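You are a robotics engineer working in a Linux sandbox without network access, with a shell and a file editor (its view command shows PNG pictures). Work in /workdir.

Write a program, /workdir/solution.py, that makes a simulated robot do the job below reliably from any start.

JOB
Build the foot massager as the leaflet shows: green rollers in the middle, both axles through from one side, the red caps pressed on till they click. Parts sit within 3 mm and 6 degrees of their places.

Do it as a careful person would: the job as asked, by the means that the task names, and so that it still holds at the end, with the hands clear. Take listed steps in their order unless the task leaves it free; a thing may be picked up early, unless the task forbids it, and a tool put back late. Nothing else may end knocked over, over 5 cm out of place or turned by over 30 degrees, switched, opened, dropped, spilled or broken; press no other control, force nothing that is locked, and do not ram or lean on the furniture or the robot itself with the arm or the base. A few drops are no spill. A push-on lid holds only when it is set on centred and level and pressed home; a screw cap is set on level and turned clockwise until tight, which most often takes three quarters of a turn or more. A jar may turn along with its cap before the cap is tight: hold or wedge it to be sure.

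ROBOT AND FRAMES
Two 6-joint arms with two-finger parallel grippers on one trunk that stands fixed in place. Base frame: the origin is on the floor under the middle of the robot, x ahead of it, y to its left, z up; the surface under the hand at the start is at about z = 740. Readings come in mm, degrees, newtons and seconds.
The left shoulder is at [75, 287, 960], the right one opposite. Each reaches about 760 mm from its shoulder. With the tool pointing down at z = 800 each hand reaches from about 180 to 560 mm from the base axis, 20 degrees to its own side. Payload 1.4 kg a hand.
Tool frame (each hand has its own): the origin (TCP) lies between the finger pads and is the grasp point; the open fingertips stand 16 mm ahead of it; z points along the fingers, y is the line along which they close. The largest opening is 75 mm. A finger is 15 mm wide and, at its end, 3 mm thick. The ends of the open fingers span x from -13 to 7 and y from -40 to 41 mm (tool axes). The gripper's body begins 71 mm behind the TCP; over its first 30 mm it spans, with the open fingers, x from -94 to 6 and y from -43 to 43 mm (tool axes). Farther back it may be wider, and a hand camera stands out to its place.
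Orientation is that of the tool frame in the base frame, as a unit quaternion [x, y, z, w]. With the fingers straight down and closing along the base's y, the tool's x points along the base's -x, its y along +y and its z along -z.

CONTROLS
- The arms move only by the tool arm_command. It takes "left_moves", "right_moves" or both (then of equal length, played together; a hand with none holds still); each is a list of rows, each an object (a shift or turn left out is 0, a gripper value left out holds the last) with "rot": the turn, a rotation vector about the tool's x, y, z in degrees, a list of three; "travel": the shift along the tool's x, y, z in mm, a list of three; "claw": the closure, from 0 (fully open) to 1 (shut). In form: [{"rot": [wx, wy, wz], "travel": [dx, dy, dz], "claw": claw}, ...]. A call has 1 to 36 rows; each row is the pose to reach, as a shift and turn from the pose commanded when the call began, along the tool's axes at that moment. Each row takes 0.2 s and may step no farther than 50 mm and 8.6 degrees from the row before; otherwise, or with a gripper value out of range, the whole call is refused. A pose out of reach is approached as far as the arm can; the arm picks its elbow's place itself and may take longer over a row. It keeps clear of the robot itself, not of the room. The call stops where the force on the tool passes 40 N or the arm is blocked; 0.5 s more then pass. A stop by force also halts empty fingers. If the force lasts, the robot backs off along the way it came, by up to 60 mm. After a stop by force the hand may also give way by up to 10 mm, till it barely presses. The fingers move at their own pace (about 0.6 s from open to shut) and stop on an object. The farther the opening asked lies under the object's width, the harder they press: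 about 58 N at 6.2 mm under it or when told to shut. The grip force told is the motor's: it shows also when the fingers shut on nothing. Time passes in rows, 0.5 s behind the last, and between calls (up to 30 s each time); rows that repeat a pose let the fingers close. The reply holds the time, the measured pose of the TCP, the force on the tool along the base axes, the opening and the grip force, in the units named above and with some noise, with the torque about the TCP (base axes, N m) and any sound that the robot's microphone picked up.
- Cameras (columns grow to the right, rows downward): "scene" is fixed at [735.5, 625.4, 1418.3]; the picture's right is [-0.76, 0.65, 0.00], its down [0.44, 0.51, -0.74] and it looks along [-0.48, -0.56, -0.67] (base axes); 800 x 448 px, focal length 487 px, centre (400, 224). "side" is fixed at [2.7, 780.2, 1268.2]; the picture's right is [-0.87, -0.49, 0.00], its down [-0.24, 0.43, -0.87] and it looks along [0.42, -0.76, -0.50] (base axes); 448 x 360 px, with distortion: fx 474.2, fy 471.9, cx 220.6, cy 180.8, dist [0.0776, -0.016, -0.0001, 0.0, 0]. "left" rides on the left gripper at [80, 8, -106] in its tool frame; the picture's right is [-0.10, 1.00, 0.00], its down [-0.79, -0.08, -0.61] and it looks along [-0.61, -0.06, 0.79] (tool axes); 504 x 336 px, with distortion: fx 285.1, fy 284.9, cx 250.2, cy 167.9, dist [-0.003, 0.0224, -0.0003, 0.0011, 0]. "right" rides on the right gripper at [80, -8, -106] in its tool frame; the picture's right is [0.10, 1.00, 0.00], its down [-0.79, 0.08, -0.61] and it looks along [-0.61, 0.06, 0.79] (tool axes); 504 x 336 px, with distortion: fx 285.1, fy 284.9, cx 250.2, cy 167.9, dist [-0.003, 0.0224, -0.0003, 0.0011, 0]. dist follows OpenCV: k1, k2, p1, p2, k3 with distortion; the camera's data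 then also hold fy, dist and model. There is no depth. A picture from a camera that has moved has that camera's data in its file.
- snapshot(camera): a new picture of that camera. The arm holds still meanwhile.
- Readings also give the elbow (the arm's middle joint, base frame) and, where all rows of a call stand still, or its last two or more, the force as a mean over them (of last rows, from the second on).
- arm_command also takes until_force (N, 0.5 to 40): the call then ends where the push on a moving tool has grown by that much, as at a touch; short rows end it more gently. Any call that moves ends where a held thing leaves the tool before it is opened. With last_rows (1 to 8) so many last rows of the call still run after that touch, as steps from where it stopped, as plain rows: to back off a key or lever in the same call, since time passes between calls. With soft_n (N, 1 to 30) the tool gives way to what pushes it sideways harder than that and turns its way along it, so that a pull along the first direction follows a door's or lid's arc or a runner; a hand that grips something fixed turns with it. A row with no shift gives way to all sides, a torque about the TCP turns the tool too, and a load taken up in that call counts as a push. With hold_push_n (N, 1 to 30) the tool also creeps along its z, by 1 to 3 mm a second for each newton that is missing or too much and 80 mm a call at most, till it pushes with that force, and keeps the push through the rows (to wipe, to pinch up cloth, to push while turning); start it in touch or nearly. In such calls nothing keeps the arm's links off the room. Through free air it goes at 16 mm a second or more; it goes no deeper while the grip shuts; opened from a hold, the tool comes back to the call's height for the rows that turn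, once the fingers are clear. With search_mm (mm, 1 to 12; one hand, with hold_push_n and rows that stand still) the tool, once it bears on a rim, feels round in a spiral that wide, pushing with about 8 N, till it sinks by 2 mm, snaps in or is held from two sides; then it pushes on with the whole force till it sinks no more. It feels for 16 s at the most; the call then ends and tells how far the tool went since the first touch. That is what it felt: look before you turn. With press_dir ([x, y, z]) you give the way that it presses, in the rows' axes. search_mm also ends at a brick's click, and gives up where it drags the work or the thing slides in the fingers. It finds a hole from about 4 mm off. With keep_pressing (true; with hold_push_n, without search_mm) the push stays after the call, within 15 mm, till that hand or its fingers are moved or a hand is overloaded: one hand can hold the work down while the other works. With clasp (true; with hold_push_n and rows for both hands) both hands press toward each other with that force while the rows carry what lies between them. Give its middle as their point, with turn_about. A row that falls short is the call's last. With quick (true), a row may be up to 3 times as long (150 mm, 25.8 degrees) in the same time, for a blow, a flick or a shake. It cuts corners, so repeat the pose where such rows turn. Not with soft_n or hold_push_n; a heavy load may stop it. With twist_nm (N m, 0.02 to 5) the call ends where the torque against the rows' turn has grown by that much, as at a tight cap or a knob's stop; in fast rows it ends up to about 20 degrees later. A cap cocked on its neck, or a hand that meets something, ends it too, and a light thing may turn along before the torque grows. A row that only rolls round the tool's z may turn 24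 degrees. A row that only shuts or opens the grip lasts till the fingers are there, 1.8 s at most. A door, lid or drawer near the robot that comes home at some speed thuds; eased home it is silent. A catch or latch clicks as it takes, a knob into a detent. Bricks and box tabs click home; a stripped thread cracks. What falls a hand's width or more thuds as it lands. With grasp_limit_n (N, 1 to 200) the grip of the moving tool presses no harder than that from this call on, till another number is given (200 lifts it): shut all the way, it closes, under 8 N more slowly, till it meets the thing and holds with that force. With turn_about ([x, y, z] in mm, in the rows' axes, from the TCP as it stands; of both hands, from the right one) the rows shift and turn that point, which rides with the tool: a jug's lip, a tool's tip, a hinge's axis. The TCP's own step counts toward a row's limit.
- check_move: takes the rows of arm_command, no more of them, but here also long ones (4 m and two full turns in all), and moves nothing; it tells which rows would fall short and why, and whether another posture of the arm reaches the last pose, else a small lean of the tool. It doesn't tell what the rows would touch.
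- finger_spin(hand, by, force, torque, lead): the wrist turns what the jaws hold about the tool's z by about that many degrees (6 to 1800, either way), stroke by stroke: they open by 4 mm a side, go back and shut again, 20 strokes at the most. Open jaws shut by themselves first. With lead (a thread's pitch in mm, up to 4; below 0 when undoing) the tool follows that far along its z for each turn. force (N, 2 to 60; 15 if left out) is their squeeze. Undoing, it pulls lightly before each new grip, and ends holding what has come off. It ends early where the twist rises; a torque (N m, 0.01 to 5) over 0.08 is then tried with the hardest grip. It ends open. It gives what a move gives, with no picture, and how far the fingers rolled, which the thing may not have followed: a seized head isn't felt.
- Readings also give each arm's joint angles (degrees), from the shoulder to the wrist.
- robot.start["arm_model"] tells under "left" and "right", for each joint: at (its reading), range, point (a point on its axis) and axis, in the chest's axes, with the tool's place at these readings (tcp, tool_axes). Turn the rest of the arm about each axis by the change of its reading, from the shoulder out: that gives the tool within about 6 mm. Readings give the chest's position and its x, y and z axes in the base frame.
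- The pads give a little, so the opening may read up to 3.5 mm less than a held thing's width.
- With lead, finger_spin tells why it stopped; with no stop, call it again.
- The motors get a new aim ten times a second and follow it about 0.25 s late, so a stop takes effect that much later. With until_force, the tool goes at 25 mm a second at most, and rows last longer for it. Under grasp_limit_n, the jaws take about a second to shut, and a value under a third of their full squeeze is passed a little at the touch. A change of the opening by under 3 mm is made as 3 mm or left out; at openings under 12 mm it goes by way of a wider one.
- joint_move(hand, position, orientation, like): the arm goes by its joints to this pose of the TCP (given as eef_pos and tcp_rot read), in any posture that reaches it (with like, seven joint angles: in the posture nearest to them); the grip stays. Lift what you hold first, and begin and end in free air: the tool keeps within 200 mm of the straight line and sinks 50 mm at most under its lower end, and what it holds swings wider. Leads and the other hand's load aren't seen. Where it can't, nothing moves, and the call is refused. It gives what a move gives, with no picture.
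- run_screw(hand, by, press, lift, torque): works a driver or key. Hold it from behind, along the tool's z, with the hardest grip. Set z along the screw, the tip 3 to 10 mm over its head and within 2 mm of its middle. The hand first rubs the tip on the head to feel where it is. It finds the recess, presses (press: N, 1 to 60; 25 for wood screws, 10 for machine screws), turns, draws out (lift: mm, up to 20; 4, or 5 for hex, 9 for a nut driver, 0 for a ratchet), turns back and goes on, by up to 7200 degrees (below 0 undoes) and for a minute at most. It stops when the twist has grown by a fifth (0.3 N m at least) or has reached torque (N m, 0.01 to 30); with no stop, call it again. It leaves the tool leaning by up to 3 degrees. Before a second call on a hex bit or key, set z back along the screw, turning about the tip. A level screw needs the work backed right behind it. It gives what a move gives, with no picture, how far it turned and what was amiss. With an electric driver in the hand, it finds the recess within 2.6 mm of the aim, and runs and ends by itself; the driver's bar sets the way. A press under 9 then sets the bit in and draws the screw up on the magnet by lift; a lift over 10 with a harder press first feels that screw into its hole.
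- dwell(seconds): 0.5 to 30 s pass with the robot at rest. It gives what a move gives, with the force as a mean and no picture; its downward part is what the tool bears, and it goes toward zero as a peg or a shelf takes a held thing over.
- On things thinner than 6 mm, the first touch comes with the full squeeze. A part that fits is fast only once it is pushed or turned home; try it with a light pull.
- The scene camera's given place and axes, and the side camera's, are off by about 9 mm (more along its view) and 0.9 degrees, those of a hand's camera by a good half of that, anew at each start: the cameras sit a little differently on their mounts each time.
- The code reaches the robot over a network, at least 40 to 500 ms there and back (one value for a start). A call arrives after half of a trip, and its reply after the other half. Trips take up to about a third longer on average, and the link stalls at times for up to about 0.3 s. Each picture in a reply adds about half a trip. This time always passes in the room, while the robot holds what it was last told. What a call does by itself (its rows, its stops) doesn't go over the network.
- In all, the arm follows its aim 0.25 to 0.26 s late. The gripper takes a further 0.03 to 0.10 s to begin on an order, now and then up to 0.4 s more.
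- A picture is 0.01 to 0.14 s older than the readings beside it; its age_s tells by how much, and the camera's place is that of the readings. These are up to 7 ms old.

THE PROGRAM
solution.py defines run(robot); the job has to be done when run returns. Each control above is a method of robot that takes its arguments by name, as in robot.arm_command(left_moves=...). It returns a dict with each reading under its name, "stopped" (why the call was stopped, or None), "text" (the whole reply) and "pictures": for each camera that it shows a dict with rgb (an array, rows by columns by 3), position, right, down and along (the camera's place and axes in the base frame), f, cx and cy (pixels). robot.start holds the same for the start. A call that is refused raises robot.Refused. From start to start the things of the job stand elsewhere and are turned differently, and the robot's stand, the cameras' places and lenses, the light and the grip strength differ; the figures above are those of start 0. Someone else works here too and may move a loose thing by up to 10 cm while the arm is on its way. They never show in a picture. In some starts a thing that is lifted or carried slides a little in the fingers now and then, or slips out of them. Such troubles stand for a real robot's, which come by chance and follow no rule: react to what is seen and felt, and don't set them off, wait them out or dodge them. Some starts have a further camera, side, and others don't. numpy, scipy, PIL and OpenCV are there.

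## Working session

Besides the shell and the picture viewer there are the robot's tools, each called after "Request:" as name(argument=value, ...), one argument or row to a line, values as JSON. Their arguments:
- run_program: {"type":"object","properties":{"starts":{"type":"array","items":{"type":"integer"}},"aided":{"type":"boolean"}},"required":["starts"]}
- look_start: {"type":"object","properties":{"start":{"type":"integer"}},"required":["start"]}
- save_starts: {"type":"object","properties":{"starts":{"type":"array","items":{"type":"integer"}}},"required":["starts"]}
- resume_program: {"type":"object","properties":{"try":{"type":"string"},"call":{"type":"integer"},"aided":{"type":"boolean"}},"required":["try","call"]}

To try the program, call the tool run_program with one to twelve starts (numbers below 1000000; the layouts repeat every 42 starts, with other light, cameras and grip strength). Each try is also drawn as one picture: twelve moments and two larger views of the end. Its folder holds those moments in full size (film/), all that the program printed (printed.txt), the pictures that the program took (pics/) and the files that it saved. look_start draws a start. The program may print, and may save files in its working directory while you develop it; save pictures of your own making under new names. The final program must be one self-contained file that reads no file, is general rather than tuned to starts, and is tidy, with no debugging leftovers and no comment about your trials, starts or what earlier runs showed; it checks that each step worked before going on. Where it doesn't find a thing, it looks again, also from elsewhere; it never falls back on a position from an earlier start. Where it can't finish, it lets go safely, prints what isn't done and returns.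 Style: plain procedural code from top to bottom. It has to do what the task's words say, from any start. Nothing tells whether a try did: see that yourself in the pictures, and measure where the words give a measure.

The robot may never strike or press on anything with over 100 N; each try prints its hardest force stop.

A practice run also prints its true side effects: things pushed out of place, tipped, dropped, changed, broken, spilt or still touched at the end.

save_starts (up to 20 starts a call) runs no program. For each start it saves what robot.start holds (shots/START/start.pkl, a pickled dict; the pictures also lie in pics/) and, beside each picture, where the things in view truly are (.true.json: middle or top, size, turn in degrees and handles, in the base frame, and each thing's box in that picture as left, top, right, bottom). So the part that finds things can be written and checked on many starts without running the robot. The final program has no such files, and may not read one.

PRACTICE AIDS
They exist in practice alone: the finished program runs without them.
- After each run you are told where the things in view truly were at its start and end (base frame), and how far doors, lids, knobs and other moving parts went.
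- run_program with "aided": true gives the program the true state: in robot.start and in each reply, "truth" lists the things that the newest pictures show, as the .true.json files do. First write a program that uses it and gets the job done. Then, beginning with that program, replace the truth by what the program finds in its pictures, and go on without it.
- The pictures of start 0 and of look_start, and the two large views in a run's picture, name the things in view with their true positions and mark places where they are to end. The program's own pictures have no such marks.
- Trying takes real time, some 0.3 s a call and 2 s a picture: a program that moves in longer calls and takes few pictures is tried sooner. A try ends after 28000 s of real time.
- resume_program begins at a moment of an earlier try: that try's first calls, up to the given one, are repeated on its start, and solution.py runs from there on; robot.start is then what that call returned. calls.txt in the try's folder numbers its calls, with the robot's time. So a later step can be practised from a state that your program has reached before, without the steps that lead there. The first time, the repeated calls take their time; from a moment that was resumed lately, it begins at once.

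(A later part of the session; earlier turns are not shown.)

```bash
cd /workdir && cat src/e_motion.py; sed -n 1,140p src/b_shapes.py
```

```text
# ---------------------------------------------------------------- moving

FRICTION = np.array([0.43, 0.7, 0.5, 0.35, 0.38, 0.38])     # degrees by which a joint trails its command
STIFFNESS = np.array([1.3, 1.25, 1.25, 0.3, 0.3, 0.3])      # N m for each further degree
CLEAR_HEIGHT = TABLE_Z + 72                                 # above everything but the leaflet
ARM_MARGIN = 25
SLAB_FRONT, SLAB_TOP = 172, 875                             # of the slab that carries the arms


def take_as_resting(hand):
    """Reckon the command from the readings, for an arm that presses on nothing."""
    arm = arms[hand]
    arm["aim"] = arm["q"] + arm["droop"]
    arm["command"] = forward(hand, arm["aim"])


def cut_short(hand, track, reply):
    """Work out where the command stands. A stop lets the arm rest, but a row that falls short leaves it pressing."""
    arm = arms[hand]
    short = re.findall(r"(\w+) hand out of reach.*?row (\d+).*?short by ([\d.]+) mm and ([\d.]+)", reply["text"])
    leg = ([arm["command"]] + track)[min((int(row) for _, row, *_ in short), default=1) - 1:]
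    take_as_resting(hand)
    if short and not reply["stopped"]:
        step = np.array(gap_between(*leg[:2]))
        lack = sum(step @ np.array(sizes, float) for name, _, *sizes in short if name == hand) / (step @ step + 1e-6)
        arm["command"] = between(*leg[:2], 1 - min(lack, 1))
        angles = inverse(hand, arm["command"], arm["q"])
        arm["aim"] = arm["aim"] if angles is None else angles


def command(aims, hold=0):
    """Play commanded joint angles, given per hand in lists of one length. False if cut short."""
    tracks = {hand: [arms[hand]["command"]] for hand in aims}
    for angles in zip(*aims.values()):
        legs = {hand: (tracks[hand][-1], forward(hand, q)) for hand, q in zip(aims, angles)}
        count = int(max(max(np.divide(gap_between(*leg), (45, 7))) for leg in legs.values())) + 1
        for hand, leg in legs.items():
            tracks[hand] += [between(*leg, (i + 1) / count) for i in range(count)]
    tracks = {hand: track[1:] + track[-1:] * hold for hand, track in tracks.items()}
    while any(tracks.values()):
        steps = {hand: [to_step(inv(arms[hand]["command"]) @ goal) for goal in track[:36]]
                 for hand, track in tracks.items()}
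        count = min(len(list(itertools.takewhile(lambda step: norm(step[3:]) < 120, each))) for each in steps.values())
        moves = {hand + "_moves": [dict(travel=step[:3].tolist(), rot=step[3:].tolist(), claw=arms[hand]["claw"])
                                   for step in each[:count]] for hand, each in steps.items()}
        reply = note(world["robot"].arm_command(**moves))
        if reply["stopped"] or "out of reach" in reply["text"]:
            say("HALT", reply["stopped"], [l for l in reply["text"].split("\n") if "reach" in l])  #D
            for hand in aims:
                cut_short(hand, tracks[hand], reply)
            return False
        for hand in aims:
            arms[hand].update(aim=aims[hand][-1], command=tracks[hand][count - 1])
            tracks[hand] = tracks[hand][count:]
    return True


def led(hand, path):
    """Commands for a path of joint angles, each joint led by its friction."""
    arm = arms[hand]
    aims, way, passed = [], np.zeros(6), arm["q"].copy()
    for q in path:
        moving = abs(q - passed) > 0.08
        way[moving] = np.sign(q - passed)[moving]
        passed[moving] = q[moving]
        aims.append(q + arm["droop"] + FRICTION * way)
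    return aims


def follow(hand, path, touching=False):
    """Go along a path of joint angles, and learn from a free move how far each joint droops."""
    arm = arms[hand]
    before = arm["q"]
    done = command({hand: led(hand, path)}, hold=1)
    if done and aloft(apply(tool(hand), swept(hand))) and not close(tool(hand), tool(hand, path[-1]), 35, 10):
        say("ASTRAY", hand, gap_between(tool(hand), tool(hand, path[-1])))  #D
        take_as_resting(hand)
        return False
    if done and not touching:
        short = path[-1] - arm["q"]
        arm["droop"] += 0.3 * np.clip(short, -1.5, 1.5) * (abs(arm["q"] - before) > 1)
    return done


def eased(count):
    share = np.arange(1, count + 1) / count
    return share * share * (3 - 2 * share)


def line(hand, q, goal, pace):
    """Joint angles along a straight line from q to a pose, about pace mm apart."""
    start = tool(hand, q)
    path = []
    for share in eased(int(max(np.divide(gap_between(start, goal), (pace, 4.5)))) + 2):
        q = joints_for(hand, between(start, goal, share), q)
        if q is None:
            raise Mishap("a place is out of reach")
        path.append(q)
    return path


def move(hand, goal, pace=10, touching=False):
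    return follow(hand, line(hand, arms[hand]["q"], goal, pace), touching)


def focus(points=((0, 0, 0),), loose=(0, 0, 0)):
    """Weights that turn a step of the tool into errors in mm: of these points, but little along `loose`."""
    slack = (np.eye(3) - 0.75 * np.outer(loose, loose)) / np.sqrt(len(points))
    rows = [slack @ np.hstack([np.eye(3), -cross_matrix(point) * RAD]) for point in points]
    return np.vstack(rows + [0.4 * np.eye(6)[3:]])


def miss(hand, goal, weights=focus()):
    return norm(weights @ to_step(inv(tool(hand)) @ goal))


def nudged(hand, goal, weights=focus()):
    """The command for a pose close by.

    A joint that goes on keeps the lead that it has needed so far. The elbow moves in jerks, so the
    other joints make small corrections without it.
    """
    arm = arms[hand]
    step = line(hand, arm["q"], goal, 50)[-1] - arm["q"]
    if abs(step[2]) < 0.5:
        now, axes, points = chain(hand, arm["q"] + arm["zero"])
        effect = weights @ np.kron(np.eye(2), now[:3, :3].T) @ jacobian(axes, points, now[:3, 3])
        step = np.insert(np.linalg.lstsq(np.delete(effect, 2, 1), effect @ step, rcond=None)[0], 2, 0)
    way = np.sign(step) * (abs(step) > 0.04)
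    lead = arm["aim"] - arm["droop"] - arm["q"]
    lead = np.where(way == 0, np.clip(lead, -0.3 * FRICTION, 0.3 * FRICTION),
                    way * np.clip(way * lead, 0.7 * FRICTION, 1.3 * FRICTION + 0.1))
    return arm["q"] + step + arm["droop"] + lead


def nudge(hand, goal, weights=focus()):
    return command({hand: [nudged(hand, goal, weights)]}, hold=1)


def settle(hand, goal, tolerance=1.0, weights=focus(), tries=8):
    """Correct what friction has left of a move, and tell whether the hand has come near enough."""
    errors = [miss(hand, goal, weights)]  #D
    for _ in range(tries):
        if miss(hand, goal, weights) < tolerance or not nudge(hand, goal, weights):
            break
        errors += [miss(hand, goal, weights)]  #D
    say("   settle", hand, np.array(errors))  #D
    return miss(hand, goal, weights) < tolerance


def creep(hand, goal, step=8, lag=4, weights=focus()):
    """Go straight to a pose in short, corrected steps. False if something holds the hand up by lag mm."""
    start = tool(hand)
    count = int(gap_between(start, goal)[0] / step) + 1
    for i in range(count):
        place = between(start, goal, (i + 1) / count)
        if not nudge(hand, place, weights) or not settle(hand, place, lag, weights, 2):
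            say("creep held up", i, count, tool(hand)[:3, 3] - place[:3, 3])  #D
            return False
    return True


def set_gap(hand, gap):
    arm = arms[hand]
    arm["claw"] = float(1 - gap / 75)
    note(world["robot"].arm_command(**{hand + "_moves": [dict(claw=arm["claw"])]}))


def swept(hand, gap=75):
    """Points on the hand and on what it holds, in the tool's frame."""
    held = arms[hand]["held"]
    if held is None:
        return hand_points(gap)
    return np.vstack([hand_points(gap)] + [apply(held["grip"], corners[::3]) for corners, _ in held["shape"]["solids"]])


def in_the_open(points):
    """Whether these points keep off the robot's slab and shoulders, and off the leaflet."""
    slab = (points[:, 0] < SLAB_FRONT) & (points[:, 2] < SLAB_TOP)
    shoulders = [norm(points - arms[hand]["points"][0] - (0, 0, 40), axis=1) < 72 for hand in HANDS]
    return not (slab.any() or np.any(shoulders)) and clear_of_leaflet(points)


def aloft(points, height=CLEAR_HEIGHT):
    return points[:, 2].min() >= height and in_the_open(points)


def apart(hand, q, other=None):
    """The distance between the arms with this one at the joint angles q."""
    clouds = []
    for each, angles in ((hand, q), (OTHER[hand], arms[OTHER[hand]]["q"] if other is None else other)):
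        now, _, joints = chain(each, angles + arms[each]["zero"], arms[each]["base"])
        bones = np.linspace(joints[2:5], [joints[3], joints[4], apply(now, (0, 0, -100))], 6).reshape(-1, 3)
        points = apply(now, swept(each))
        clouds.append(np.vstack([np.insert(bones, 3, 35, axis=1), np.insert(points, 3, 0, axis=1)]))
    first, second = clouds[0][:, None], clouds[1]
    return (norm(first[..., :3] - second[:, :3], axis=2) - first[..., 3] - second[:, 3]).min()


def raised(hand, place):
    """The pose above this one at which the hand is clear of the things on the table."""
    return shift(z=max(0.0, CLEAR_HEIGHT + 6 - apply(place, swept(hand))[:, 2].min())) @ place


def way_up(hand):
    """Joint angles that lift the hand clear: straight up, toward its shoulder, or else by that joint alone."""
    q, up = arms[hand]["q"], raised(hand, tool(hand))
    inward = turn(z=bearing(hand, up[:3, 3]))[:3, 0]
    for back in (0, 15, 40):
        with contextlib.suppress(Mishap):
            return line(hand, q, shift(*-back * inward) @ up, 12)
    for back in range(0, 31, 3):
        end = np.clip(q - np.eye(6)[1] * back, *(arms[hand]["limits"] + (2, -2)).T)
        if aloft(apply(tool(hand, end), swept(hand))):
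            return [q + (end - q) * share for share in eased(back + 3)]
    raise Mishap("the " + hand + " hand cannot rise")


def swing(hand, start, end):
    """Joint angles from start to end, the shoulder drawn back on the way as far as needed, or None."""
    points = swept(hand)
    shares = eased(int(max(abs(end - start).max() / 5, gap_between(tool(hand, start), tool(hand, end))[0] / 30)) + 2)
    floor = min(CLEAR_HEIGHT, *(apply(tool(hand, q), points)[:, 2].min() for q in (start, end))) - 6
    margin = min(ARM_MARGIN, apart(hand, start) - 5)
    for back in range(0, 41, 5):
        path = [start + (end - start) * share - np.eye(6)[1] * back * np.sin(np.pi * share) for share in shares]
        if all(aloft(apply(tool(hand, q), points), floor) and apart(hand, q) > margin for q in path[1:-1]):
            return path
    return None


def route(hand, goal):
    """Joint angles that lead up, across and down to a pose, or None."""
    path, over = [arms[hand]["q"]], raised(hand, goal)
    if gap_between(raised(hand, tool(hand)), tool(hand))[0] > 8:
        path += way_up(hand)
    end = joints_for(hand, over)
    across = swing(hand, path[-1], end) if end is not None and apart(hand, end) > ARM_MARGIN else None
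    if across is None:
        return None
    return path[1:] + across + (line(hand, end, goal, 12) if over[2, 3] > goal[2, 3] else [])


def travel(hand, goal):
    path = route(hand, goal)
    if path is None:
        raise Mishap("there is no free way for the " + hand + " hand")
    arms[hand]["parked"] = False
    if not follow(hand, path):
        raise Mishap("the " + hand + " hand was stopped on its way")


def park(hand):
    """Take a hand out of the other's way, turned as what it holds allows."""
    if arms[hand]["parked"]:
        return
    for x, y, z, heading in ((270, 330, 920, 0), (320, 400, 940, 90), (300, 380, 980, 45), (270, 330, 1000, 0)):
        place = shift(x, SIDE[hand] * y, z) @ downward(SIDE[hand] * heading)
        if in_the_open(apply(place, swept(hand))) and route(hand, place):
            break
    travel(hand, place)
    arms[hand]["parked"] = True


def bearing(hand, point):
    """The direction from a hand's shoulder to a point."""
    way = np.asarray(point)[:2] - arms[hand]["points"][0, :2]
    return np.arctan2(way[1], way[0]) / RAD


DETOURS = sorted(itertools.product((0, 20, -20, 45, -45), (0, 12, -12, 24, -24, 36), (0, 15, -15, 30, -30),
                                   (1, 0.85, 1.17)),
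                 key=lambda d: np.square([d[0] / 15, d[1] / 12, d[2] / 12, (1 - d[3]) * 10]).sum())


def look(hand, target, heading, tilt, distance, off_axis=25, spare=()):
    """A picture of a point, seen at tilt from above toward heading or as nearly so as the arm can.

    The point is seen off_axis degrees from the fingers' direction; under 35 they cannot hide it.
    spare lists joint angles of the other arm for which room is to be left. A step that is tried
    again looks from a little elsewhere.
    """
    heading += (0, 12, -12, 24, -24)[world["failures"] % 5]
    ray = np.array([-np.sin(off_axis * RAD), 0, np.cos(off_axis * RAD)])
    points = swept(hand)
    for swerve, tip, lean, scale in DETOURS:
        place = (shift(*target) @ downward(heading + swerve, tilt + tip - off_axis, lean)
                 @ shift(*-(mount(hand)[:3, 3] + ray * distance * scale)))
        in_front = (place @ mount(hand))[0, 3] > SLAB_FRONT - 25
        path = route(hand, place) if in_front and aloft(apply(place, points)) else None
        if path and all(apart(hand, path[-1], q) > ARM_MARGIN + 8 for q in (None, *spare)):
            say("   look", hand, swerve, tip, lean, scale)  #D
            travel(hand, place)
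            return snap(hand)
    return None


# ---------------------------------------------------------------- shapes

DARK, TABLE, GREY, WOOD, BROWN, RED, GREEN = range(7)

TABLE_Z = 740.0
CHEEK_IN, CHEEK_OUT = 62.0, 76.0                     # the frame, from its middle on the table
ROW, BORE = 33.0, 35.0                               # where the axles lie, sideways and upward
ROLLER_RADIUS, ROLLER_LENGTH = 22.0, 39.0
KNOB = 11.0                                          # radius of a cap and of an axle's head
CAP_LENGTH = 21.0
HEAD_LENGTH, SHAFT_LENGTH = 20.0, 168.0              # an axle's origin is under its head


def solid(points):
    """A convex body as its corners and its face planes."""
    hull = ConvexHull(np.array(points, float))
    return hull.points[hull.vertices], np.unique(hull.equations.round(4), axis=0)


def box(xs, ys, zs):
    return solid(list(itertools.product(xs, ys, zs)))


def lathe(*profile):
    """A convex body turned about x from pairs of x and radius."""
    angles = np.arange(0, 360, 15) * RAD
    return solid([(x, r * np.cos(a), r * np.sin(a)) for x, r in profile for a in angles])


def cheek(side):
    profile = ((68.6, 3.0), (68.6, 39.8), (65.1, 47.9), (55.7, 52.7))
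    ball = [1.3 * np.array(way) / norm(way) for way in itertools.product((-1, 0, 1), repeat=3) if any(way)]
    return solid([np.array([side * x, s * y, z]) + way for x in (CHEEK_IN + 1.3, CHEEK_OUT - 1.3)
                  for y, z in profile for s in (1, -1) for way in ball])


def make_shape(solids, inside, outside, rough):
    """Convex bodies with the colours within and around them and the scatter of their edges in pixels."""
    return dict(solids=solids, inside=inside, outside=outside, rough=rough)


FLOOR = box((-CHEEK_IN, CHEEK_IN), (-68.2, 68.2), (3.8, 7.4))
SLATS = solid([(x, s * y, z) for x in (-CHEEK_IN, CHEEK_IN) for s in (1, -1) for y, z in ((52, 21.4), (55, 17))])
FRAME = make_shape([cheek(1), cheek(-1), FLOOR, SLATS], [WOOD], [TABLE], 0.4)
CHEEKS = dict(FRAME, solids=FRAME["solids"][:2])

FINGER_WAIST = [(5.4, 7.5, -11.5), (5.4, 1.2, -11.5), (-42.2, 1.7, -24.5)]
FINGER = [solid(FINGER_WAIST + [(-7.0, -0.2, 14.2), (4.2, 0.3, 16.5), (5.2, 2.7, 16.0)]),
          solid(FINGER_WAIST + [(5.7, 22.2, -47.3), (7, 24, -67), (5.5, 2.5, -67), (-80, 4, -67)])]
PALM = make_shape([box((-94, 7), (-62, 62), (-130, -63))], [], [], 0)

SHAPES = {
    "brown": make_shape([lathe((-19.4, 19), (-16, 20.6), (16, 20.6), (19.4, 19))],
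                        [BROWN], [TABLE, GREY, WOOD, RED, GREEN], 1.2),
    "green": make_shape([lathe((-19.4, 19.8), (-15, 20.5), (15, 20.5), (19.4, 19.8))],
                        [GREEN], [TABLE, GREY, WOOD, BROWN, RED], 1.0),
    "cap": make_shape([lathe((-10.2, 8.2), (-7.7, 10.7), (10.2, 10.7))], [RED], [TABLE, GREY, WOOD, BROWN, GREEN], 0.5),
    "axle": make_shape([lathe((-HEAD_LENGTH, 8.2), (-17.5, 10.7), (0, 10.7)),
                        lathe((0, 3.4), (SHAFT_LENGTH - 7, 3.4), (SHAFT_LENGTH, 1.3))],
                       [GREY, DARK], [TABLE, WOOD, BROWN, RED, GREEN], 0.9)}


def fingers(gap):
    """Both fingers at an opening, in the tool's frame."""
    solids = [solid((corners + [0, gap / 2, 0]) * [1, s, 1]) for corners, _ in FINGER for s in (1, -1)]
    return make_shape(solids, [GREY, DARK], [TABLE, WOOD, BROWN, RED, GREEN], 0.4)


def hand_points(gap):
    """Points on the fingers, the palm and the camera, in the tool's frame."""
    points = []
    for z in (16, 12, 6, 0, -7, -14, -22, -32, -44, -56):
        slant = np.interp(z, [-67, -24.5, 14.2, 16], [-80, -42, -7, -3])
        thick = np.interp(z, [-67, -47, -11.5, 16], [24, 22, 7.5, 3])
        points += [(x, s * (gap / 2 + y), z) for x in np.linspace(slant, 5.5, 5) for y in (0, thick) for s in (1, -1)]
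    points += itertools.product((-94, -44, 7), (-62, 0, 62), (-63, -130))
    points += itertools.product((65, 108), (-32, 32), (-135, -90))
    return np.array(points, float)
```

```bash
cd /workdir && grep -n "RADIUS *=" -r src | head; awk '{print}' runs/064_start192/calls.txt | sed -n 85,260p | awk '{printf "%s:%s:%s  ", $1,$2,substr($4,1,4)} NR%8==0{print ""}'; ls runs/064_start192/pics | head -80 | tr '\n' ' '; cat /tmp/r1.py; cat /tmp/r6.py
```

```text
src/g_parts.py:4:RADIUS = {"brown": ROLLER_RADIUS, "green": ROLLER_RADIUS, "cap": KNOB, "axle": KNOB}
85:179.7:arm_  86:186.4:arm_  87:189.2:arm_  88:189.5:snap  89:194.6:arm_  90:194.9:snap  91:198.0:arm_  92:199.1:arm_  
93:200.2:arm_  94:201.4:arm_  95:203.0:arm_  96:204.2:arm_  97:205.3:arm_  98:207.5:arm_  99:211.0:arm_  100:211.3:snap  
101:212.6:arm_  102:213.7:arm_  103:214.9:arm_  104:216.0:arm_  105:217.2:arm_  106:218.3:arm_  107:219.4:arm_  108:220.6:arm_  
109:221.7:arm_  110:222.8:arm_  111:223.9:arm_  112:225.1:arm_  113:226.2:arm_  114:227.3:arm_  115:228.4:arm_  116:229.6:arm_  
117:230.7:arm_  118:231.9:arm_  119:233.0:arm_  120:234.1:arm_  121:236.5:arm_  122:242.1:arm_  123:242.3:snap  124:244.4:arm_  
125:244.6:snap  126:245.9:arm_  127:249.2:arm_  128:249.4:snap  129:254.9:arm_  130:255.2:snap  131:258.2:arm_  132:259.4:arm_  
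133:260.5:arm_  134:261.6:arm_  135:263.3:arm_  136:264.5:arm_  137:266.4:arm_  138:267.7:arm_  139:269.1:arm_  140:275.5:arm_  
141:275.7:snap  142:279.4:arm_  143:279.6:snap  144:283.6:arm_  145:283.8:snap  146:292.3:arm_  147:292.5:snap  148:294.4:arm_  
149:294.7:snap  150:296.2:arm_  151:303.3:arm_  152:303.6:snap  153:309.9:arm_  154:310.1:snap  155:312.5:arm_  156:313.8:arm_  
157:318.0:arm_  158:318.3:snap  159:320.5:arm_  160:320.7:snap  161:322.1:arm_  162:325.7:arm_  163:325.9:snap  164:331.9:arm_  
165:332.2:snap  166:335.3:arm_  167:336.4:arm_  168:337.5:arm_  169:338.6:arm_  170:339.8:arm_  171:341.4:arm_  172:342.6:arm_  
173:343.8:arm_  174:345.9:arm_  175:350.1:arm_  176:350.3:snap  177:351.6:arm_  178:352.8:arm_  179:353.9:arm_  180:355.1:arm_  
181:356.4:arm_  182:357.6:arm_  183:358.7:arm_  184:359.8:arm_  185:361.0:arm_  186:362.1:arm_  187:363.2:arm_  188:364.4:arm_  
189:365.5:arm_  190:366.6:arm_  191:368.9:arm_  192:375.2:arm_  193:375.4:snap  194:377.5:arm_  195:377.7:snap  196:379.2:arm_  
197:382.0:arm_  198:382.2:snap  199:388.5:arm_  200:388.8:snap  201:391.8:arm_  202:393.1:arm_  203:394.2:arm_  204:395.4:arm_  
205:397.2:arm_  206:398.3:arm_  207:400.7:arm_  208:404.0:arm_  209:404.4:snap  210:405.7:arm_  211:406.8:arm_  212:407.9:arm_  
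213:409.1:arm_  214:410.3:arm_  215:411.4:arm_  216:412.5:arm_  217:413.6:arm_  218:414.8:arm_  219:415.9:arm_  220:417.0:arm_  
221:418.2:arm_  222:419.3:arm_  223:420.4:arm_  224:421.6:arm_  225:422.7:arm_  226:423.9:arm_  227:424.8:arm_  228:427.1:arm_  
229:433.4:arm_  230:433.6:snap  231:435.8:arm_  232:435.9:snap  233:441.2:arm_  234:442.4:arm_  235:445.0:arm_  236:445.2:snap  
237:451.9:arm_  238:452.1:snap  239:454.4:arm_  240:455.6:arm_  241:456.7:arm_  242:457.8:arm_  243:459.1:arm_  244:460.2:arm_  
245:461.4:arm_  246:462.5:arm_  247:463.6:arm_  248:464.7:arm_  249:465.8:arm_  250:468.0:arm_  251:470.1:arm_  252:475.2:arm_  
253:475.4:snap  254:478.7:arm_  255:479.8:arm_  256:481.0:arm_  257:482.1:arm_  258:483.9:arm_  259:484.1:snap  260:487.4:arm_  
000_left.json 000_left.png 000_right.json 000_right.png 000_scene.json 000_scene.png 000_side.json 000_side.png 004_left.json 004_left.png 006_left.json 006_left.png 009_left.json 009_left.png 011_left.json 011_left.png 014_left.json 014_left.png 016_left.json 016_left.png 020_right.json 020_right.png 023_right.json 023_right.png 025_right.json 025_right.png 028_right.json 028_right.png 030_right.json 030_right.png 033_right.json 033_right.png 036_right.json 036_right.png 038_right.json 038_right.png 041_right.json 041_right.png 043_right.json 043_right.png 046_right.json 046_right.png 053_left.json 053_left.png 056_left.json 056_left.png 058_left.json 058_left.png 061_left.json 061_left.png 063_left.json 063_left.png 066_left.json 066_left.png 081_left.json 081_left.png 083_left.json 083_left.png 086_left.json 086_left.png 088_left.json 088_left.png 091_left.json 091_left.png 093_left.json 093_left.png 097_right.json 097_right.png 1009_right.json 1009_right.png 100_right.json 100_right.png 1011_right.json 1011_right.png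 1014_right.json 1014_right.png 102_right.json 102_right.png 1030_right.json 1030_right.png import sys; sys.path.insert(0,'/workdir/dev')
from lib import *
import lib
def replay(d,layout,verbose=True):
    st=pickle.load(open(f'/workdir/shots/{layout}/start.pkl','rb'))
    arms.clear();world.clear();world.update(frame=np.eye(4),sightings=[],stands=[],views=[],parts=[],sounds=[],failures=0)
    for h in HANDS: set_up_arm(h,st)
    note(st)
    for h in HANDS: sight_fingers(prepare(h,st['pictures'][h]))
    pics=pics_upto(d,9999)
    hands=['left' if 'left' in os.path.basename(p) else 'right' for p in pics]
    return pics,hands
if __name__=='__main__':
    d=sys.argv[1]; pics,hands=replay(d,sys.argv[2])
    print([os.path.basename(p) for p in pics[:30]])
    n=int(sys.argv[3])
    world['views']=[load_pic(p) for p in pics[:n]]
    find_frame(world['views']); map_table(25)
    for p in pics[n:int(sys.argv[4])]:
        v=load_pic(p); world['views'].append(v); take_in_frame(v)
    map_table(0)
    for k in SHAPES: register(world['views'],k)
    for p in world['parts']: print(p['kind'],p['place'][:3,3],p['place'][:3,0])
    pickle.dump((arms,world),open('/tmp/r1.pkl','wb'))
import sys; sys.path.insert(0,'/workdir/dev')
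from lib import *
d='runs/064_start192/pics/'
A,W=pickle.load(open('/tmp/r1.pkl','rb')); arms.update(A); world.update(W)
base=[p for p in world['parts'] if p['kind']=='cap' or p['kind']=='green' and p['place'][0,3]>400]
world['frame']=on_table(320,85,-108)
ims=[]
for ns,cl in (((361,364,366),(375,378)),((396,399,401),None),((420,422,424),(434,437)),((455,457,460),(469,471)),((492,494,496),None),((516,518,520),(531,533)),((552,554,556),None)):
    world['parts']=base+[dict(kind=k,side=s,seat=seat(k,1,s*41)) for k,s in (('brown',-1),('green',0),('brown',1))]
    V=[load_pic(d+f'{n}_right.png') for n in ns]
    register(V,'brown')
    print(ns,[(p['place'][:3,3],p['place'][:3,0],grasp_for('right',p) is not None) for p in loose(['brown'])])
    for v in V: ims.append(crop(v,draw(v,bodies_of(loose(['brown'])),k=3),(415,-125,772),45,3))
    if cl:
        C=[load_pic(d+f'{n}_right.png',62) for n in cl]
        for p in loose(['brown']):
            f=refit(C,p); print('   refit',f['place'][:3,3],f['place'][:3,0],f['agree'],round(f['share'],2),f['sure'])
    parts=sorted(loose(['brown']), key=lambda part: norm(middle_of(part) - world["frame"][:3, 3]))
    pl=relay_plan(parts[0])
    if pl: print('   plan',pl[0],pl[1][:3,3],'closing',pl[1][:3,1],'z',pl[1][:3,2])
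mont(ims,6,0.9)
```

```bash
cd /workdir && cat src/g_parts.py; cat build.py
```

```text
# ---------------------------------------------------------------- finding the parts

COLOUR = {"brown": BROWN, "green": GREEN, "cap": RED, "axle": DARK}
RADIUS = {"brown": ROLLER_RADIUS, "green": ROLLER_RADIUS, "cap": KNOB, "axle": KNOB}
COUNT = {"brown": 4, "green": 2, "cap": 2, "axle": 2}
APART = {"brown": 33, "green": 33, "cap": 16.5, "axle": 30}     # anything nearer is the same part, or its shadow
LOOSE = [8, 8, 5, 0.01, 5, 12]        # how far a part may be from a first guess


def place_of(part):
    return world["frame"] @ part["seat"] if "seat" in part else part["place"]


def middle_of(part):
    """The middle of a part, or of an axle's head."""
    return apply(place_of(part), (-HEAD_LENGTH / 2 * (part["kind"] == "axle"), 0, 0))


def seated(kinds=SHAPES, row=None):
    return [part for part in world["parts"]
            if part["kind"] in kinds and "seat" in part and row in (None, np.sign(part["seat"][1, 3]))]


def loose(kinds=SHAPES):
    return [part for part in world["parts"] if part["kind"] in kinds and "seat" not in part]


def bodies_of(parts):
    return [(place_of(part), SHAPES[part["kind"]]) for part in parts]


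def things(but=None):
    """The frame and the parts that aren't in a hand, as posed shapes."""
    return [(world["frame"], FRAME)] + bodies_of(part for part in world["parts"] if part is not but)


def without_twins(view, kind, bodies):
    """The picture with other parts of this kind blanked out, as their colour would blend with its own."""
    for place, shape in bodies:
        if shape is SHAPES[kind]:
            twin = cv2.dilate(area(view, place, shape), np.ones((5, 5), np.uint8)) > 0
            view = dict(view, label=np.where(twin & np.isin(view["label"], shape["inside"]), UNSEEN, view["label"]))
    return view


def shows(view, point):
    uv = pixels(view, point)
    return lookup(~view["gripper"], uv, False) and norm(point - view["camera"][:3, 3]) < 480


def fit_part(views, place, kind, spread, blockers, rounds=([8, 6, 4], [4, 3, 2])):
    """Fit a part in several pictures at once."""
    shape, views = SHAPES[kind], [without_twins(view, kind, blockers) for view in views]
    for reaches in rounds:
        fits = [fit(view, place, shape, spread, reaches, gripper_of(view) + blockers) for view in views]
        place = fuse(place, spread, [found for found in fits if found["share"] > 0.4])
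    agree = sum(found["agree"] for found in fits)
    share = sum(found["agree"] * found["share"] for found in fits) / max(agree, 1)
    return dict(kind=kind, place=place, agree=agree, share=share,
                sure=sum(found["agree"] >= 12 and found["share"] > 0.55 for found in fits))


def laid_flat(kind, place, tilt):
    """A roller or a cap that is seen tilted by less than this is taken to lie flat."""
    if kind != "axle" and abs(place[2, 0]) < np.sin(tilt * RAD):
        return flat(*place[:3, 3], yaw_of(place))
    return level(place)


def aligned(a, b):
    return a[:3, 0] @ b[:3, 0] > np.cos(30 * RAD)


def refit(views, part):
    """Fit a loose part in close pictures, starting from several guesses near where it was thought to lie.

    From afar, a roller or a cap looks much the same however it is turned.
    """
    kind, blockers, lying = part["kind"], things(part), laid_flat(part["kind"], part["place"], 20)
    views = [without_twins(view, kind, blockers) for view in views]
    turns = [turn(z=yaw) for yaw in ((0, 3, -3) if kind == "axle" else (0, 15, -15, 50, -50, 90))]
    guesses = [slide(view, lying @ each, SHAPES[kind], reach)[0]
               for view in views for reach in (12, 32) for each in turns + [turn(y=90)] * (kind != "axle")]
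    best = max((fit_part(views, guess, kind, [6, 6, 4, 0.01, 1, 8], blockers) for guess in guesses),
               key=lambda found: found["agree"] * found["share"] * (1 if aligned(found["place"], lying) else 0.85))
    found = fit_part(views, best["place"], kind, [6, 6, 4, 0.01, 6, 8], blockers)
    return dict(found, place=laid_flat(kind, found["place"], 5))


def spots_of(views, kind):
    """Points at which the pictures agree on a patch of the part's colour and size."""
    height, size = TABLE_Z + RADIUS[kind] + 7, RADIUS[kind] / CELL
    if kind == "axle":
        views = [dict(view, label=np.where((view["label"] == GREY) & (view["light"] < 0.6), DARK, view["label"]))
                 for view in views]
    labels = np.array([seen_from_above(view, height) for view in views])
    share = (labels == COLOUR[kind]).sum(0) / ((labels != UNSEEN).sum(0) + 0.3)
    patches = cv2.GaussianBlur(share, (0, 0), 0.5 * size) - 0.9 * cv2.GaussianBlur(share, (0, 0), 1.5 * size)
    bare = world["room"] > 0
    off_table = (np.cumsum(bare, 0) < 3) | (distance_to(bare) > (20 if kind == "axle" else 120))
    patches[off_table | (world["leaflet"] < 5)] = 0
    return [np.r_[spot, height] for spot in peaks(patches, 0.15, 1.6 * RADIUS[kind])]


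def shaft_directions(views, head):
    """The two likeliest directions of a shaft from this head: a grey streak with other colours on both sides."""
    yaws = np.arange(0, 360, 1.5)
    line = [(x, y, 0) for y in (0, 10, -10) for x in range(20, 170, 5)]
    points = np.array([apply(flat(*head, yaw), line) for yaw in yaws])
    score = np.zeros(len(yaws))
    for view in views:
        grey = cv2.dilate(np.isin(view["label"], (GREY, DARK)).astype(np.uint8), np.ones((3, 3)))
        grey = lookup(grey, pixels(view, points), 1).reshape(len(yaws), 3, -1)
        score += (grey[:, 0] * (1 - grey[:, 1:].max(1))).sum(1)
    best = yaws[score.argmax()]
    return best, yaws[np.where(abs(wrap(yaws - best)) > 6, score, -1).argmax()]


def hollow(view, face):
    """Whether the end face of a cap, which looks along this pose's x, has a hole in it."""
    circle = np.array([(0, np.cos(a), np.sin(a)) for a in np.arange(0, 360, 30) * RAD])
    middle, rim = (np.median(lookup(view["rgb"][..., 0], pixels(view, apply(face, radius * circle))))
                   for radius in (1.5, 7))
    say("   hollow", middle, rim)  #D
    return middle < 0.7 * rim


def identify(views, kind, spot):
    """The part near this point, however it lies, or None."""
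    views = sorted((view for view in views if shows(view, spot)), key=lambda view: norm(spot - view["camera"][:3, 3]))
    views = [view for view in views if view["hand"] == views[0]["hand"]]
    if not views:
        return None
    if kind == "axle":
        guesses = [flat(*spot, yaw) @ shift(x=HEAD_LENGTH / 2) for yaw in shaft_directions(views[:3], spot)]
    else:
        guesses = [flat(*spot, yaw) for yaw in range(0, 180, 30)] + [shift(*spot) @ turn(y=-90)]
    if kind != "axle" and len(views) > 1:
        guesses += [shift(z=25) @ flat(*spot, yaw) @ turn(y=-45) for yaw in range(0, 360, 45)]
    best = max((fit_part(views[:3], guess, kind, LOOSE, things()[:1] + bodies_of(seated())) for guess in guesses),
               key=lambda each: each["agree"] * each["share"] ** 2 * (1 if abs(each["place"][2, 0]) < 0.35 else 0.7))
    place = best["place"]
    slanted = 0.35 < abs(place[2, 0]) < 0.9
    say("   identify", kind, spot, len(views), best["agree"], best["share"], best["sure"], place[:3, 3], place[:3, 0] * 10)  #D
    plain = best["sure"] >= min(2 + slanted, len(views)) and best["agree"] > 1.2 * RADIUS[kind]
    if not plain or not -10 < place[2, 3] - TABLE_Z - RADIUS[kind] < 60:
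        return None
    if kind == "cap" and place[1, 0] < 0:
        place = place @ turn(z=180)
    return dict(kind=kind, place=laid_flat(kind, place, 15), evidence=best["agree"] * best["share"] ** 2)


def doubled(part):
    """Whether a part is an axle that is known already, mistaken end for end."""
    shaft = apply(part["place"], [(SHAFT_LENGTH / 2, 0, 0)])
    return part["kind"] == "axle" and clearance(shaft, bodies_of(loose(["axle"]))) < 6


def register(views, kind):
    """Note the loose parts of a kind that these pictures show, in place of those thought to be there."""
    world["parts"] = [part for part in world["parts"] if part["kind"] != kind or "seat" in part
                      or sum(shows(view, part["place"][:3, 3]) for view in views) < 2]

    def new(point):
        return all(norm(point - middle_of(part)) > APART[kind] for part in loose([kind]) + seated([kind]))

    views, known = [without_twins(view, kind, bodies_of(seated())) for view in views], len(world["parts"])
    for spot in spots_of(views, kind) if views else ():
        part = identify(views, kind, spot) if new(spot) else None
        if part and new(middle_of(part)) and not doubled(part):
            world["parts"].append(part)
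    found = sorted(world["parts"][known:], key=lambda part: -part["evidence"])
    world["parts"][known:] = found[:COUNT[kind] - len(seated([kind]))]


"""build.py final | dev [extra.py]"""
import sys,glob,re
src=''.join(open(f).read() for f in sorted(glob.glob('/workdir/src/*.py')))
if sys.argv[1]=='final':
    src=''.join(l for l in src.splitlines(True) if not l.rstrip().endswith('#D')).rstrip()+'\n'
else:
    src+=open('/workdir/dev/devkit.py').read()
    opt=dict(a.split('=') for a in sys.argv[2:])
    src+=f"RESUME={opt.get('resume') and glob.glob('/workdir/runs/'+opt['resume'].replace(':','*/state_')+'.pkl')[0]!r}\nSTOP={opt.get('stop')!r}\n"
    if opt.get('resume'):
        import pickle;f=glob.glob('/workdir/runs/'+opt['resume'].replace(':','*/state_')+'.pkl')[0];print(f,'call',pickle.load(open(f,'rb'))[2]['n'])
    src+=open('/workdir/dev/'+opt.get('main','main.py')).read()
compile(src,'solution.py','exec')
open('/workdir/solution.py','w').write(src)
print(len(src.splitlines()),'lines')
```

```bash
cd /workdir && python3 - <<'E'
L=[l.split() for l in open('runs/064_start192/calls.txt')]
p=0
out=[]
for l in L:
    n,t=int(l[0]),float(l[1])
    if 300<=n<=480: out.append(f"{n}:{t-p:.1f}{'S' if l[3]=='snapshot' else ''}")
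    p=t
print(' '.join(out))
E
sed -n 1,200p src/d_calibration.py | grep -n "def note" -A22
```

```text
300:1.3 301:2.0 302:5.4 303:3.7 304:0.2S 305:2.2 306:0.2S 307:4.5 308:1.1 309:1.2 310:1.1 311:1.2 312:1.1 313:1.1 314:1.7 315:1.1 316:2.5 317:2.8 318:0.2S 319:3.9 320:0.2S 321:3.9 322:0.3S 323:2.8 324:1.3 325:6.3 326:0.2S 327:1.9 328:0.2S 329:1.4 330:7.1 331:0.3S 332:5.7 333:0.2S 334:2.5 335:1.3 336:4.2 337:0.3S 338:2.2 339:0.2S 340:4.9 341:1.2 342:1.1 343:1.1 344:1.1 345:1.2 346:1.1 347:1.3 348:1.1 349:2.6 350:3.2 351:0.2S 352:4.3 353:0.2S 354:3.9 355:0.3S 356:2.6 357:1.3 358:5.4 359:0.3S 360:1.9 361:0.2S 362:3.9 363:1.2 364:1.1 365:1.2 366:1.1 367:1.2 368:1.1 369:1.3 370:1.2 371:2.5 372:2.6 373:0.3S 374:3.7 375:0.2S 376:3.9 377:0.2S 378:2.4 379:1.4 380:6.1 381:3.5 382:0.3S 383:2.1 384:0.3S 385:1.3 386:6.7 387:0.3S 388:4.3 389:0.2S 390:2.4 391:1.4 392:3.2 393:0.3S 394:2.1 395:0.3S 396:4.5 397:1.1 398:1.1 399:1.1 400:1.2 401:1.0 402:1.2 403:1.6 404:1.2 405:2.5 406:2.7 407:0.3S 408:3.9 409:0.2S 410:3.9 411:0.2S 412:2.6 413:1.3 414:6.3 415:0.2S 416:2.0 417:0.2S 418:1.4 419:7.1 420:0.2S 421:5.7 422:0.2S 423:2.3 424:1.3 425:4.2 426:0.2S 427:2.2 428:0.2S 429:4.9 430:1.2 431:1.1 432:1.1 433:1.2 434:1.1 435:1.1 436:1.2 437:1.1 438:1.6 439:1.2 440:2.5 441:3.2 442:0.2S 443:4.3 444:0.2S 445:4.1 446:0.2S 447:2.5 448:1.3 449:5.3 450:0.2S 451:2.1 452:0.2S 453:3.8 454:1.2 455:1.1 456:1.1 457:1.1 458:1.1 459:1.2 460:1.1 461:1.6 462:1.2 463:2.5 464:2.3 465:0.2S 466:4.1 467:0.3S 468:3.9 469:0.2S 470:2.5 471:1.3 472:6.2 473:3.5 474:0.2S 475:2.2 476:0.2S 477:1.4 478:6.4 479:0.3S 480:4.2
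```

```bash
cd /workdir && cat > solution.py <<'E'
def run(robot):
    for k in ("right_eef_pos", "right_tcp_rot", "right_finger_gap", "right_finger_force", "left_finger_gap", "text"):
        print(k, robot.start[k])
    robot.snapshot(camera="right")
    robot.snapshot(camera="scene")
    raise SystemExit("probe")
E
```

```text
(no output)
```

Request:
resume_program(
  try="064_start192",
  call=314,
)

```text
start 192: the program crashed; ended at 555 s after 2 calls; force stops 0; side effects: fr roller02 is still touched; picture: runs/065_start192/film.png
truly, at the start (base frame, mm): massager frame middle [463.0, 63.0, 767.0], turned 85.0 degrees; ribbed roller middle [426.0, -70.0, 772.0], turned 65.0 degrees; studded roller middle [426.0, -210.0, 772.0], turned -96.0 degrees; ribbed roller middle [351.0, -140.0, 772.0], turned -145.0 degrees; ribbed roller middle [351.0, -210.0, 772.0], turned -158.0 degrees; studded roller middle [351.0, -70.0, 772.0], turned -12.0 degrees; ribbed roller middle [426.0, -140.0, 772.0], turned -96.0 degrees; steel axle middle [254.0, 371.0, 760.0], turned 0.0 degrees; steel axle middle [308.0, 371.0, 760.0], turned 0.0 degrees; axle cap middle [291.0, -111.0, 761.0], turned 90.0 degrees; axle cap middle [291.0, -171.0, 761.0], turned 90.0 degrees; leaflet middle [684.0, 199.0, 873.0], turned -94.0 degrees
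truly, at the end (base frame, mm): massager frame middle [315.0, 90.0, 767.0], turned 70.0 degrees; ribbed roller middle [359.0, 112.0, 774.0], turned -20.0 degrees; studded roller middle [426.0, -210.0, 772.0], turned -96.0 degrees; ribbed roller middle [383.0, -125.0, 776.0], turned -180.0 degrees; ribbed roller middle [332.0, 39.0, 774.0], turned -20.0 degrees; studded roller middle [345.0, 75.0, 774.0], turned -20.0 degrees; ribbed roller middle [426.0, -140.0, 772.0], turned -180.0 degrees; steel axle middle [254.0, 371.0, 760.0], turned 0.0 degrees; steel axle middle [347.0, 80.0, 775.0], turned -20.0 degrees; axle cap middle [291.0, -111.0, 761.0], turned 90.0 degrees; axle cap middle [291.0, -171.0, 761.0], turned 90.0 degrees; leaflet middle [684.0, 199.0, 873.0], turned -94.0 degrees
right_eef_pos [382.9, -123.8, 782.1]
right_tcp_rot [-0.004, 1.0, 0.017, -0.02]
right_finger_gap 38.7
right_finger_force 52.7
left_finger_gap 74.9
text t: 554.6
left_eef_pos: [259.9, 332.6, 921.3]
left_tcp_rot: [0.015, 1.0, 0.0, -0.027]
left_force: [2.0, 0.2, 1.0]
left_mean force: [2.27, -0.08, 0.08]
left_wrist_torque: [-0.03, -0.07, 0.0]
left_finger_gap: 74.9
left_finger_force: 0.0
left_joint angles: [-7.0, -1.1, 0.0, 119.8, 64.4, 90.5, -8.6]
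left_elbow: [75.2, 302.1, 1224.0]
right_eef_pos: [382.9, -123.8, 782.1]
right_tcp_rot: [-0.004, 1.0, 0.017, -0.02]
right_force: [0.9, -0.5, 2.1]
right_mean force: [0.82, -0.14, 1.49]
right_wrist_torque: [0.0, 0.06, -0.03]
right_finger_gap: 38.7
right_finger_force: 52.7
right_joint angles: [24.6, 42.7, 0.0, 93.1, 45.6, 87.3, 24.1]
right_elbow: [240.9, -217.0, 1153.8]
right joints allow a turn about the tool's z of: [90.0, -150.0]
chest position: [0.1, 0.0, 960.0]
chest axes: [[1.0, 0.0, 0.0], [0.0, 1.0, 0.0], [0.0, 0.0, 1.0]]
probe
```

Request:
resume_program(
  try="064_start192",
  call=347,
)

```text
start 192: the program crashed; ended at 621 s after 2 calls; force stops 0; side effects: fr roller02 is still touched; picture: runs/066_start192/film.png
truly, at the start (base frame, mm): massager frame middle [463.0, 63.0, 767.0], turned 85.0 degrees; ribbed roller middle [426.0, -70.0, 772.0], turned 65.0 degrees; studded roller middle [426.0, -210.0, 772.0], turned -96.0 degrees; ribbed roller middle [351.0, -140.0, 772.0], turned -145.0 degrees; ribbed roller middle [351.0, -210.0, 772.0], turned -158.0 degrees; studded roller middle [351.0, -70.0, 772.0], turned -12.0 degrees; ribbed roller middle [426.0, -140.0, 772.0], turned -96.0 degrees; steel axle middle [254.0, 371.0, 760.0], turned 0.0 degrees; steel axle middle [308.0, 371.0, 760.0], turned 0.0 degrees; axle cap middle [291.0, -111.0, 761.0], turned 90.0 degrees; axle cap middle [291.0, -171.0, 761.0], turned 90.0 degrees; leaflet middle [684.0, 199.0, 873.0], turned -94.0 degrees
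truly, at the end (base frame, mm): massager frame middle [315.0, 90.0, 767.0], turned 70.0 degrees; ribbed roller middle [359.0, 112.0, 774.0], turned -20.0 degrees; studded roller middle [426.0, -210.0, 772.0], turned -96.0 degrees; ribbed roller middle [383.0, -124.0, 776.0], turned -179.0 degrees; ribbed roller middle [332.0, 39.0, 774.0], turned -20.0 degrees; studded roller middle [345.0, 75.0, 774.0], turned -20.0 degrees; ribbed roller middle [426.0, -140.0, 772.0], turned 175.0 degrees; steel axle middle [254.0, 371.0, 760.0], turned 0.0 degrees; steel axle middle [347.0, 80.0, 775.0], turned -20.0 degrees; axle cap middle [291.0, -111.0, 761.0], turned 90.0 degrees; axle cap middle [291.0, -171.0, 761.0], turned 90.0 degrees; leaflet middle [684.0, 199.0, 873.0], turned -94.0 degrees
right_eef_pos [383.5, -124.6, 784.2]
right_tcp_rot [-0.013, 1.0, 0.018, -0.02]
right_finger_gap 39.0
right_finger_force 52.7
left_finger_gap 74.9
text t: 620.6
left_eef_pos: [260.3, 331.9, 922.9]
left_tcp_rot: [0.016, 1.0, -0.001, -0.026]
left_force: [-0.5, 0.2, 0.1]
left_mean force: [-0.25, -0.06, -0.84]
left_wrist_torque: [0.03, -0.05, -0.02]
left_finger_gap: 74.9
left_finger_force: 0.0
left_joint angles: [-6.9, -1.2, 0.0, 119.5, 64.7, 90.3, -8.6]
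left_elbow: [74.2, 302.1, 1224.0]
right_eef_pos: [383.5, -124.6, 784.2]
right_tcp_rot: [-0.013, 1.0, 0.018, -0.02]
right_force: [-1.5, -0.2, 1.7]
right_mean force: [-1.14, 0.01, 1.56]
right_wrist_torque: [-0.02, -0.01, -0.04]
right_finger_gap: 39.0
right_finger_force: 52.7
right_joint angles: [24.5, 42.5, 0.0, 92.9, 45.9, 87.2, 23.0]
right_elbow: [239.9, -218.0, 1154.8]
right joints allow a turn about the tool's z of: [90.0, -150.0]
chest position: [0.1, 0.0, 960.0]
chest axes: [[1.0, 0.0, 0.0], [0.0, 1.0, 0.0], [0.0, 0.0, 1.0]]
probe
```

```bash
cd /workdir && cp final_v3.py solution.py
```

```text
(no output)
```

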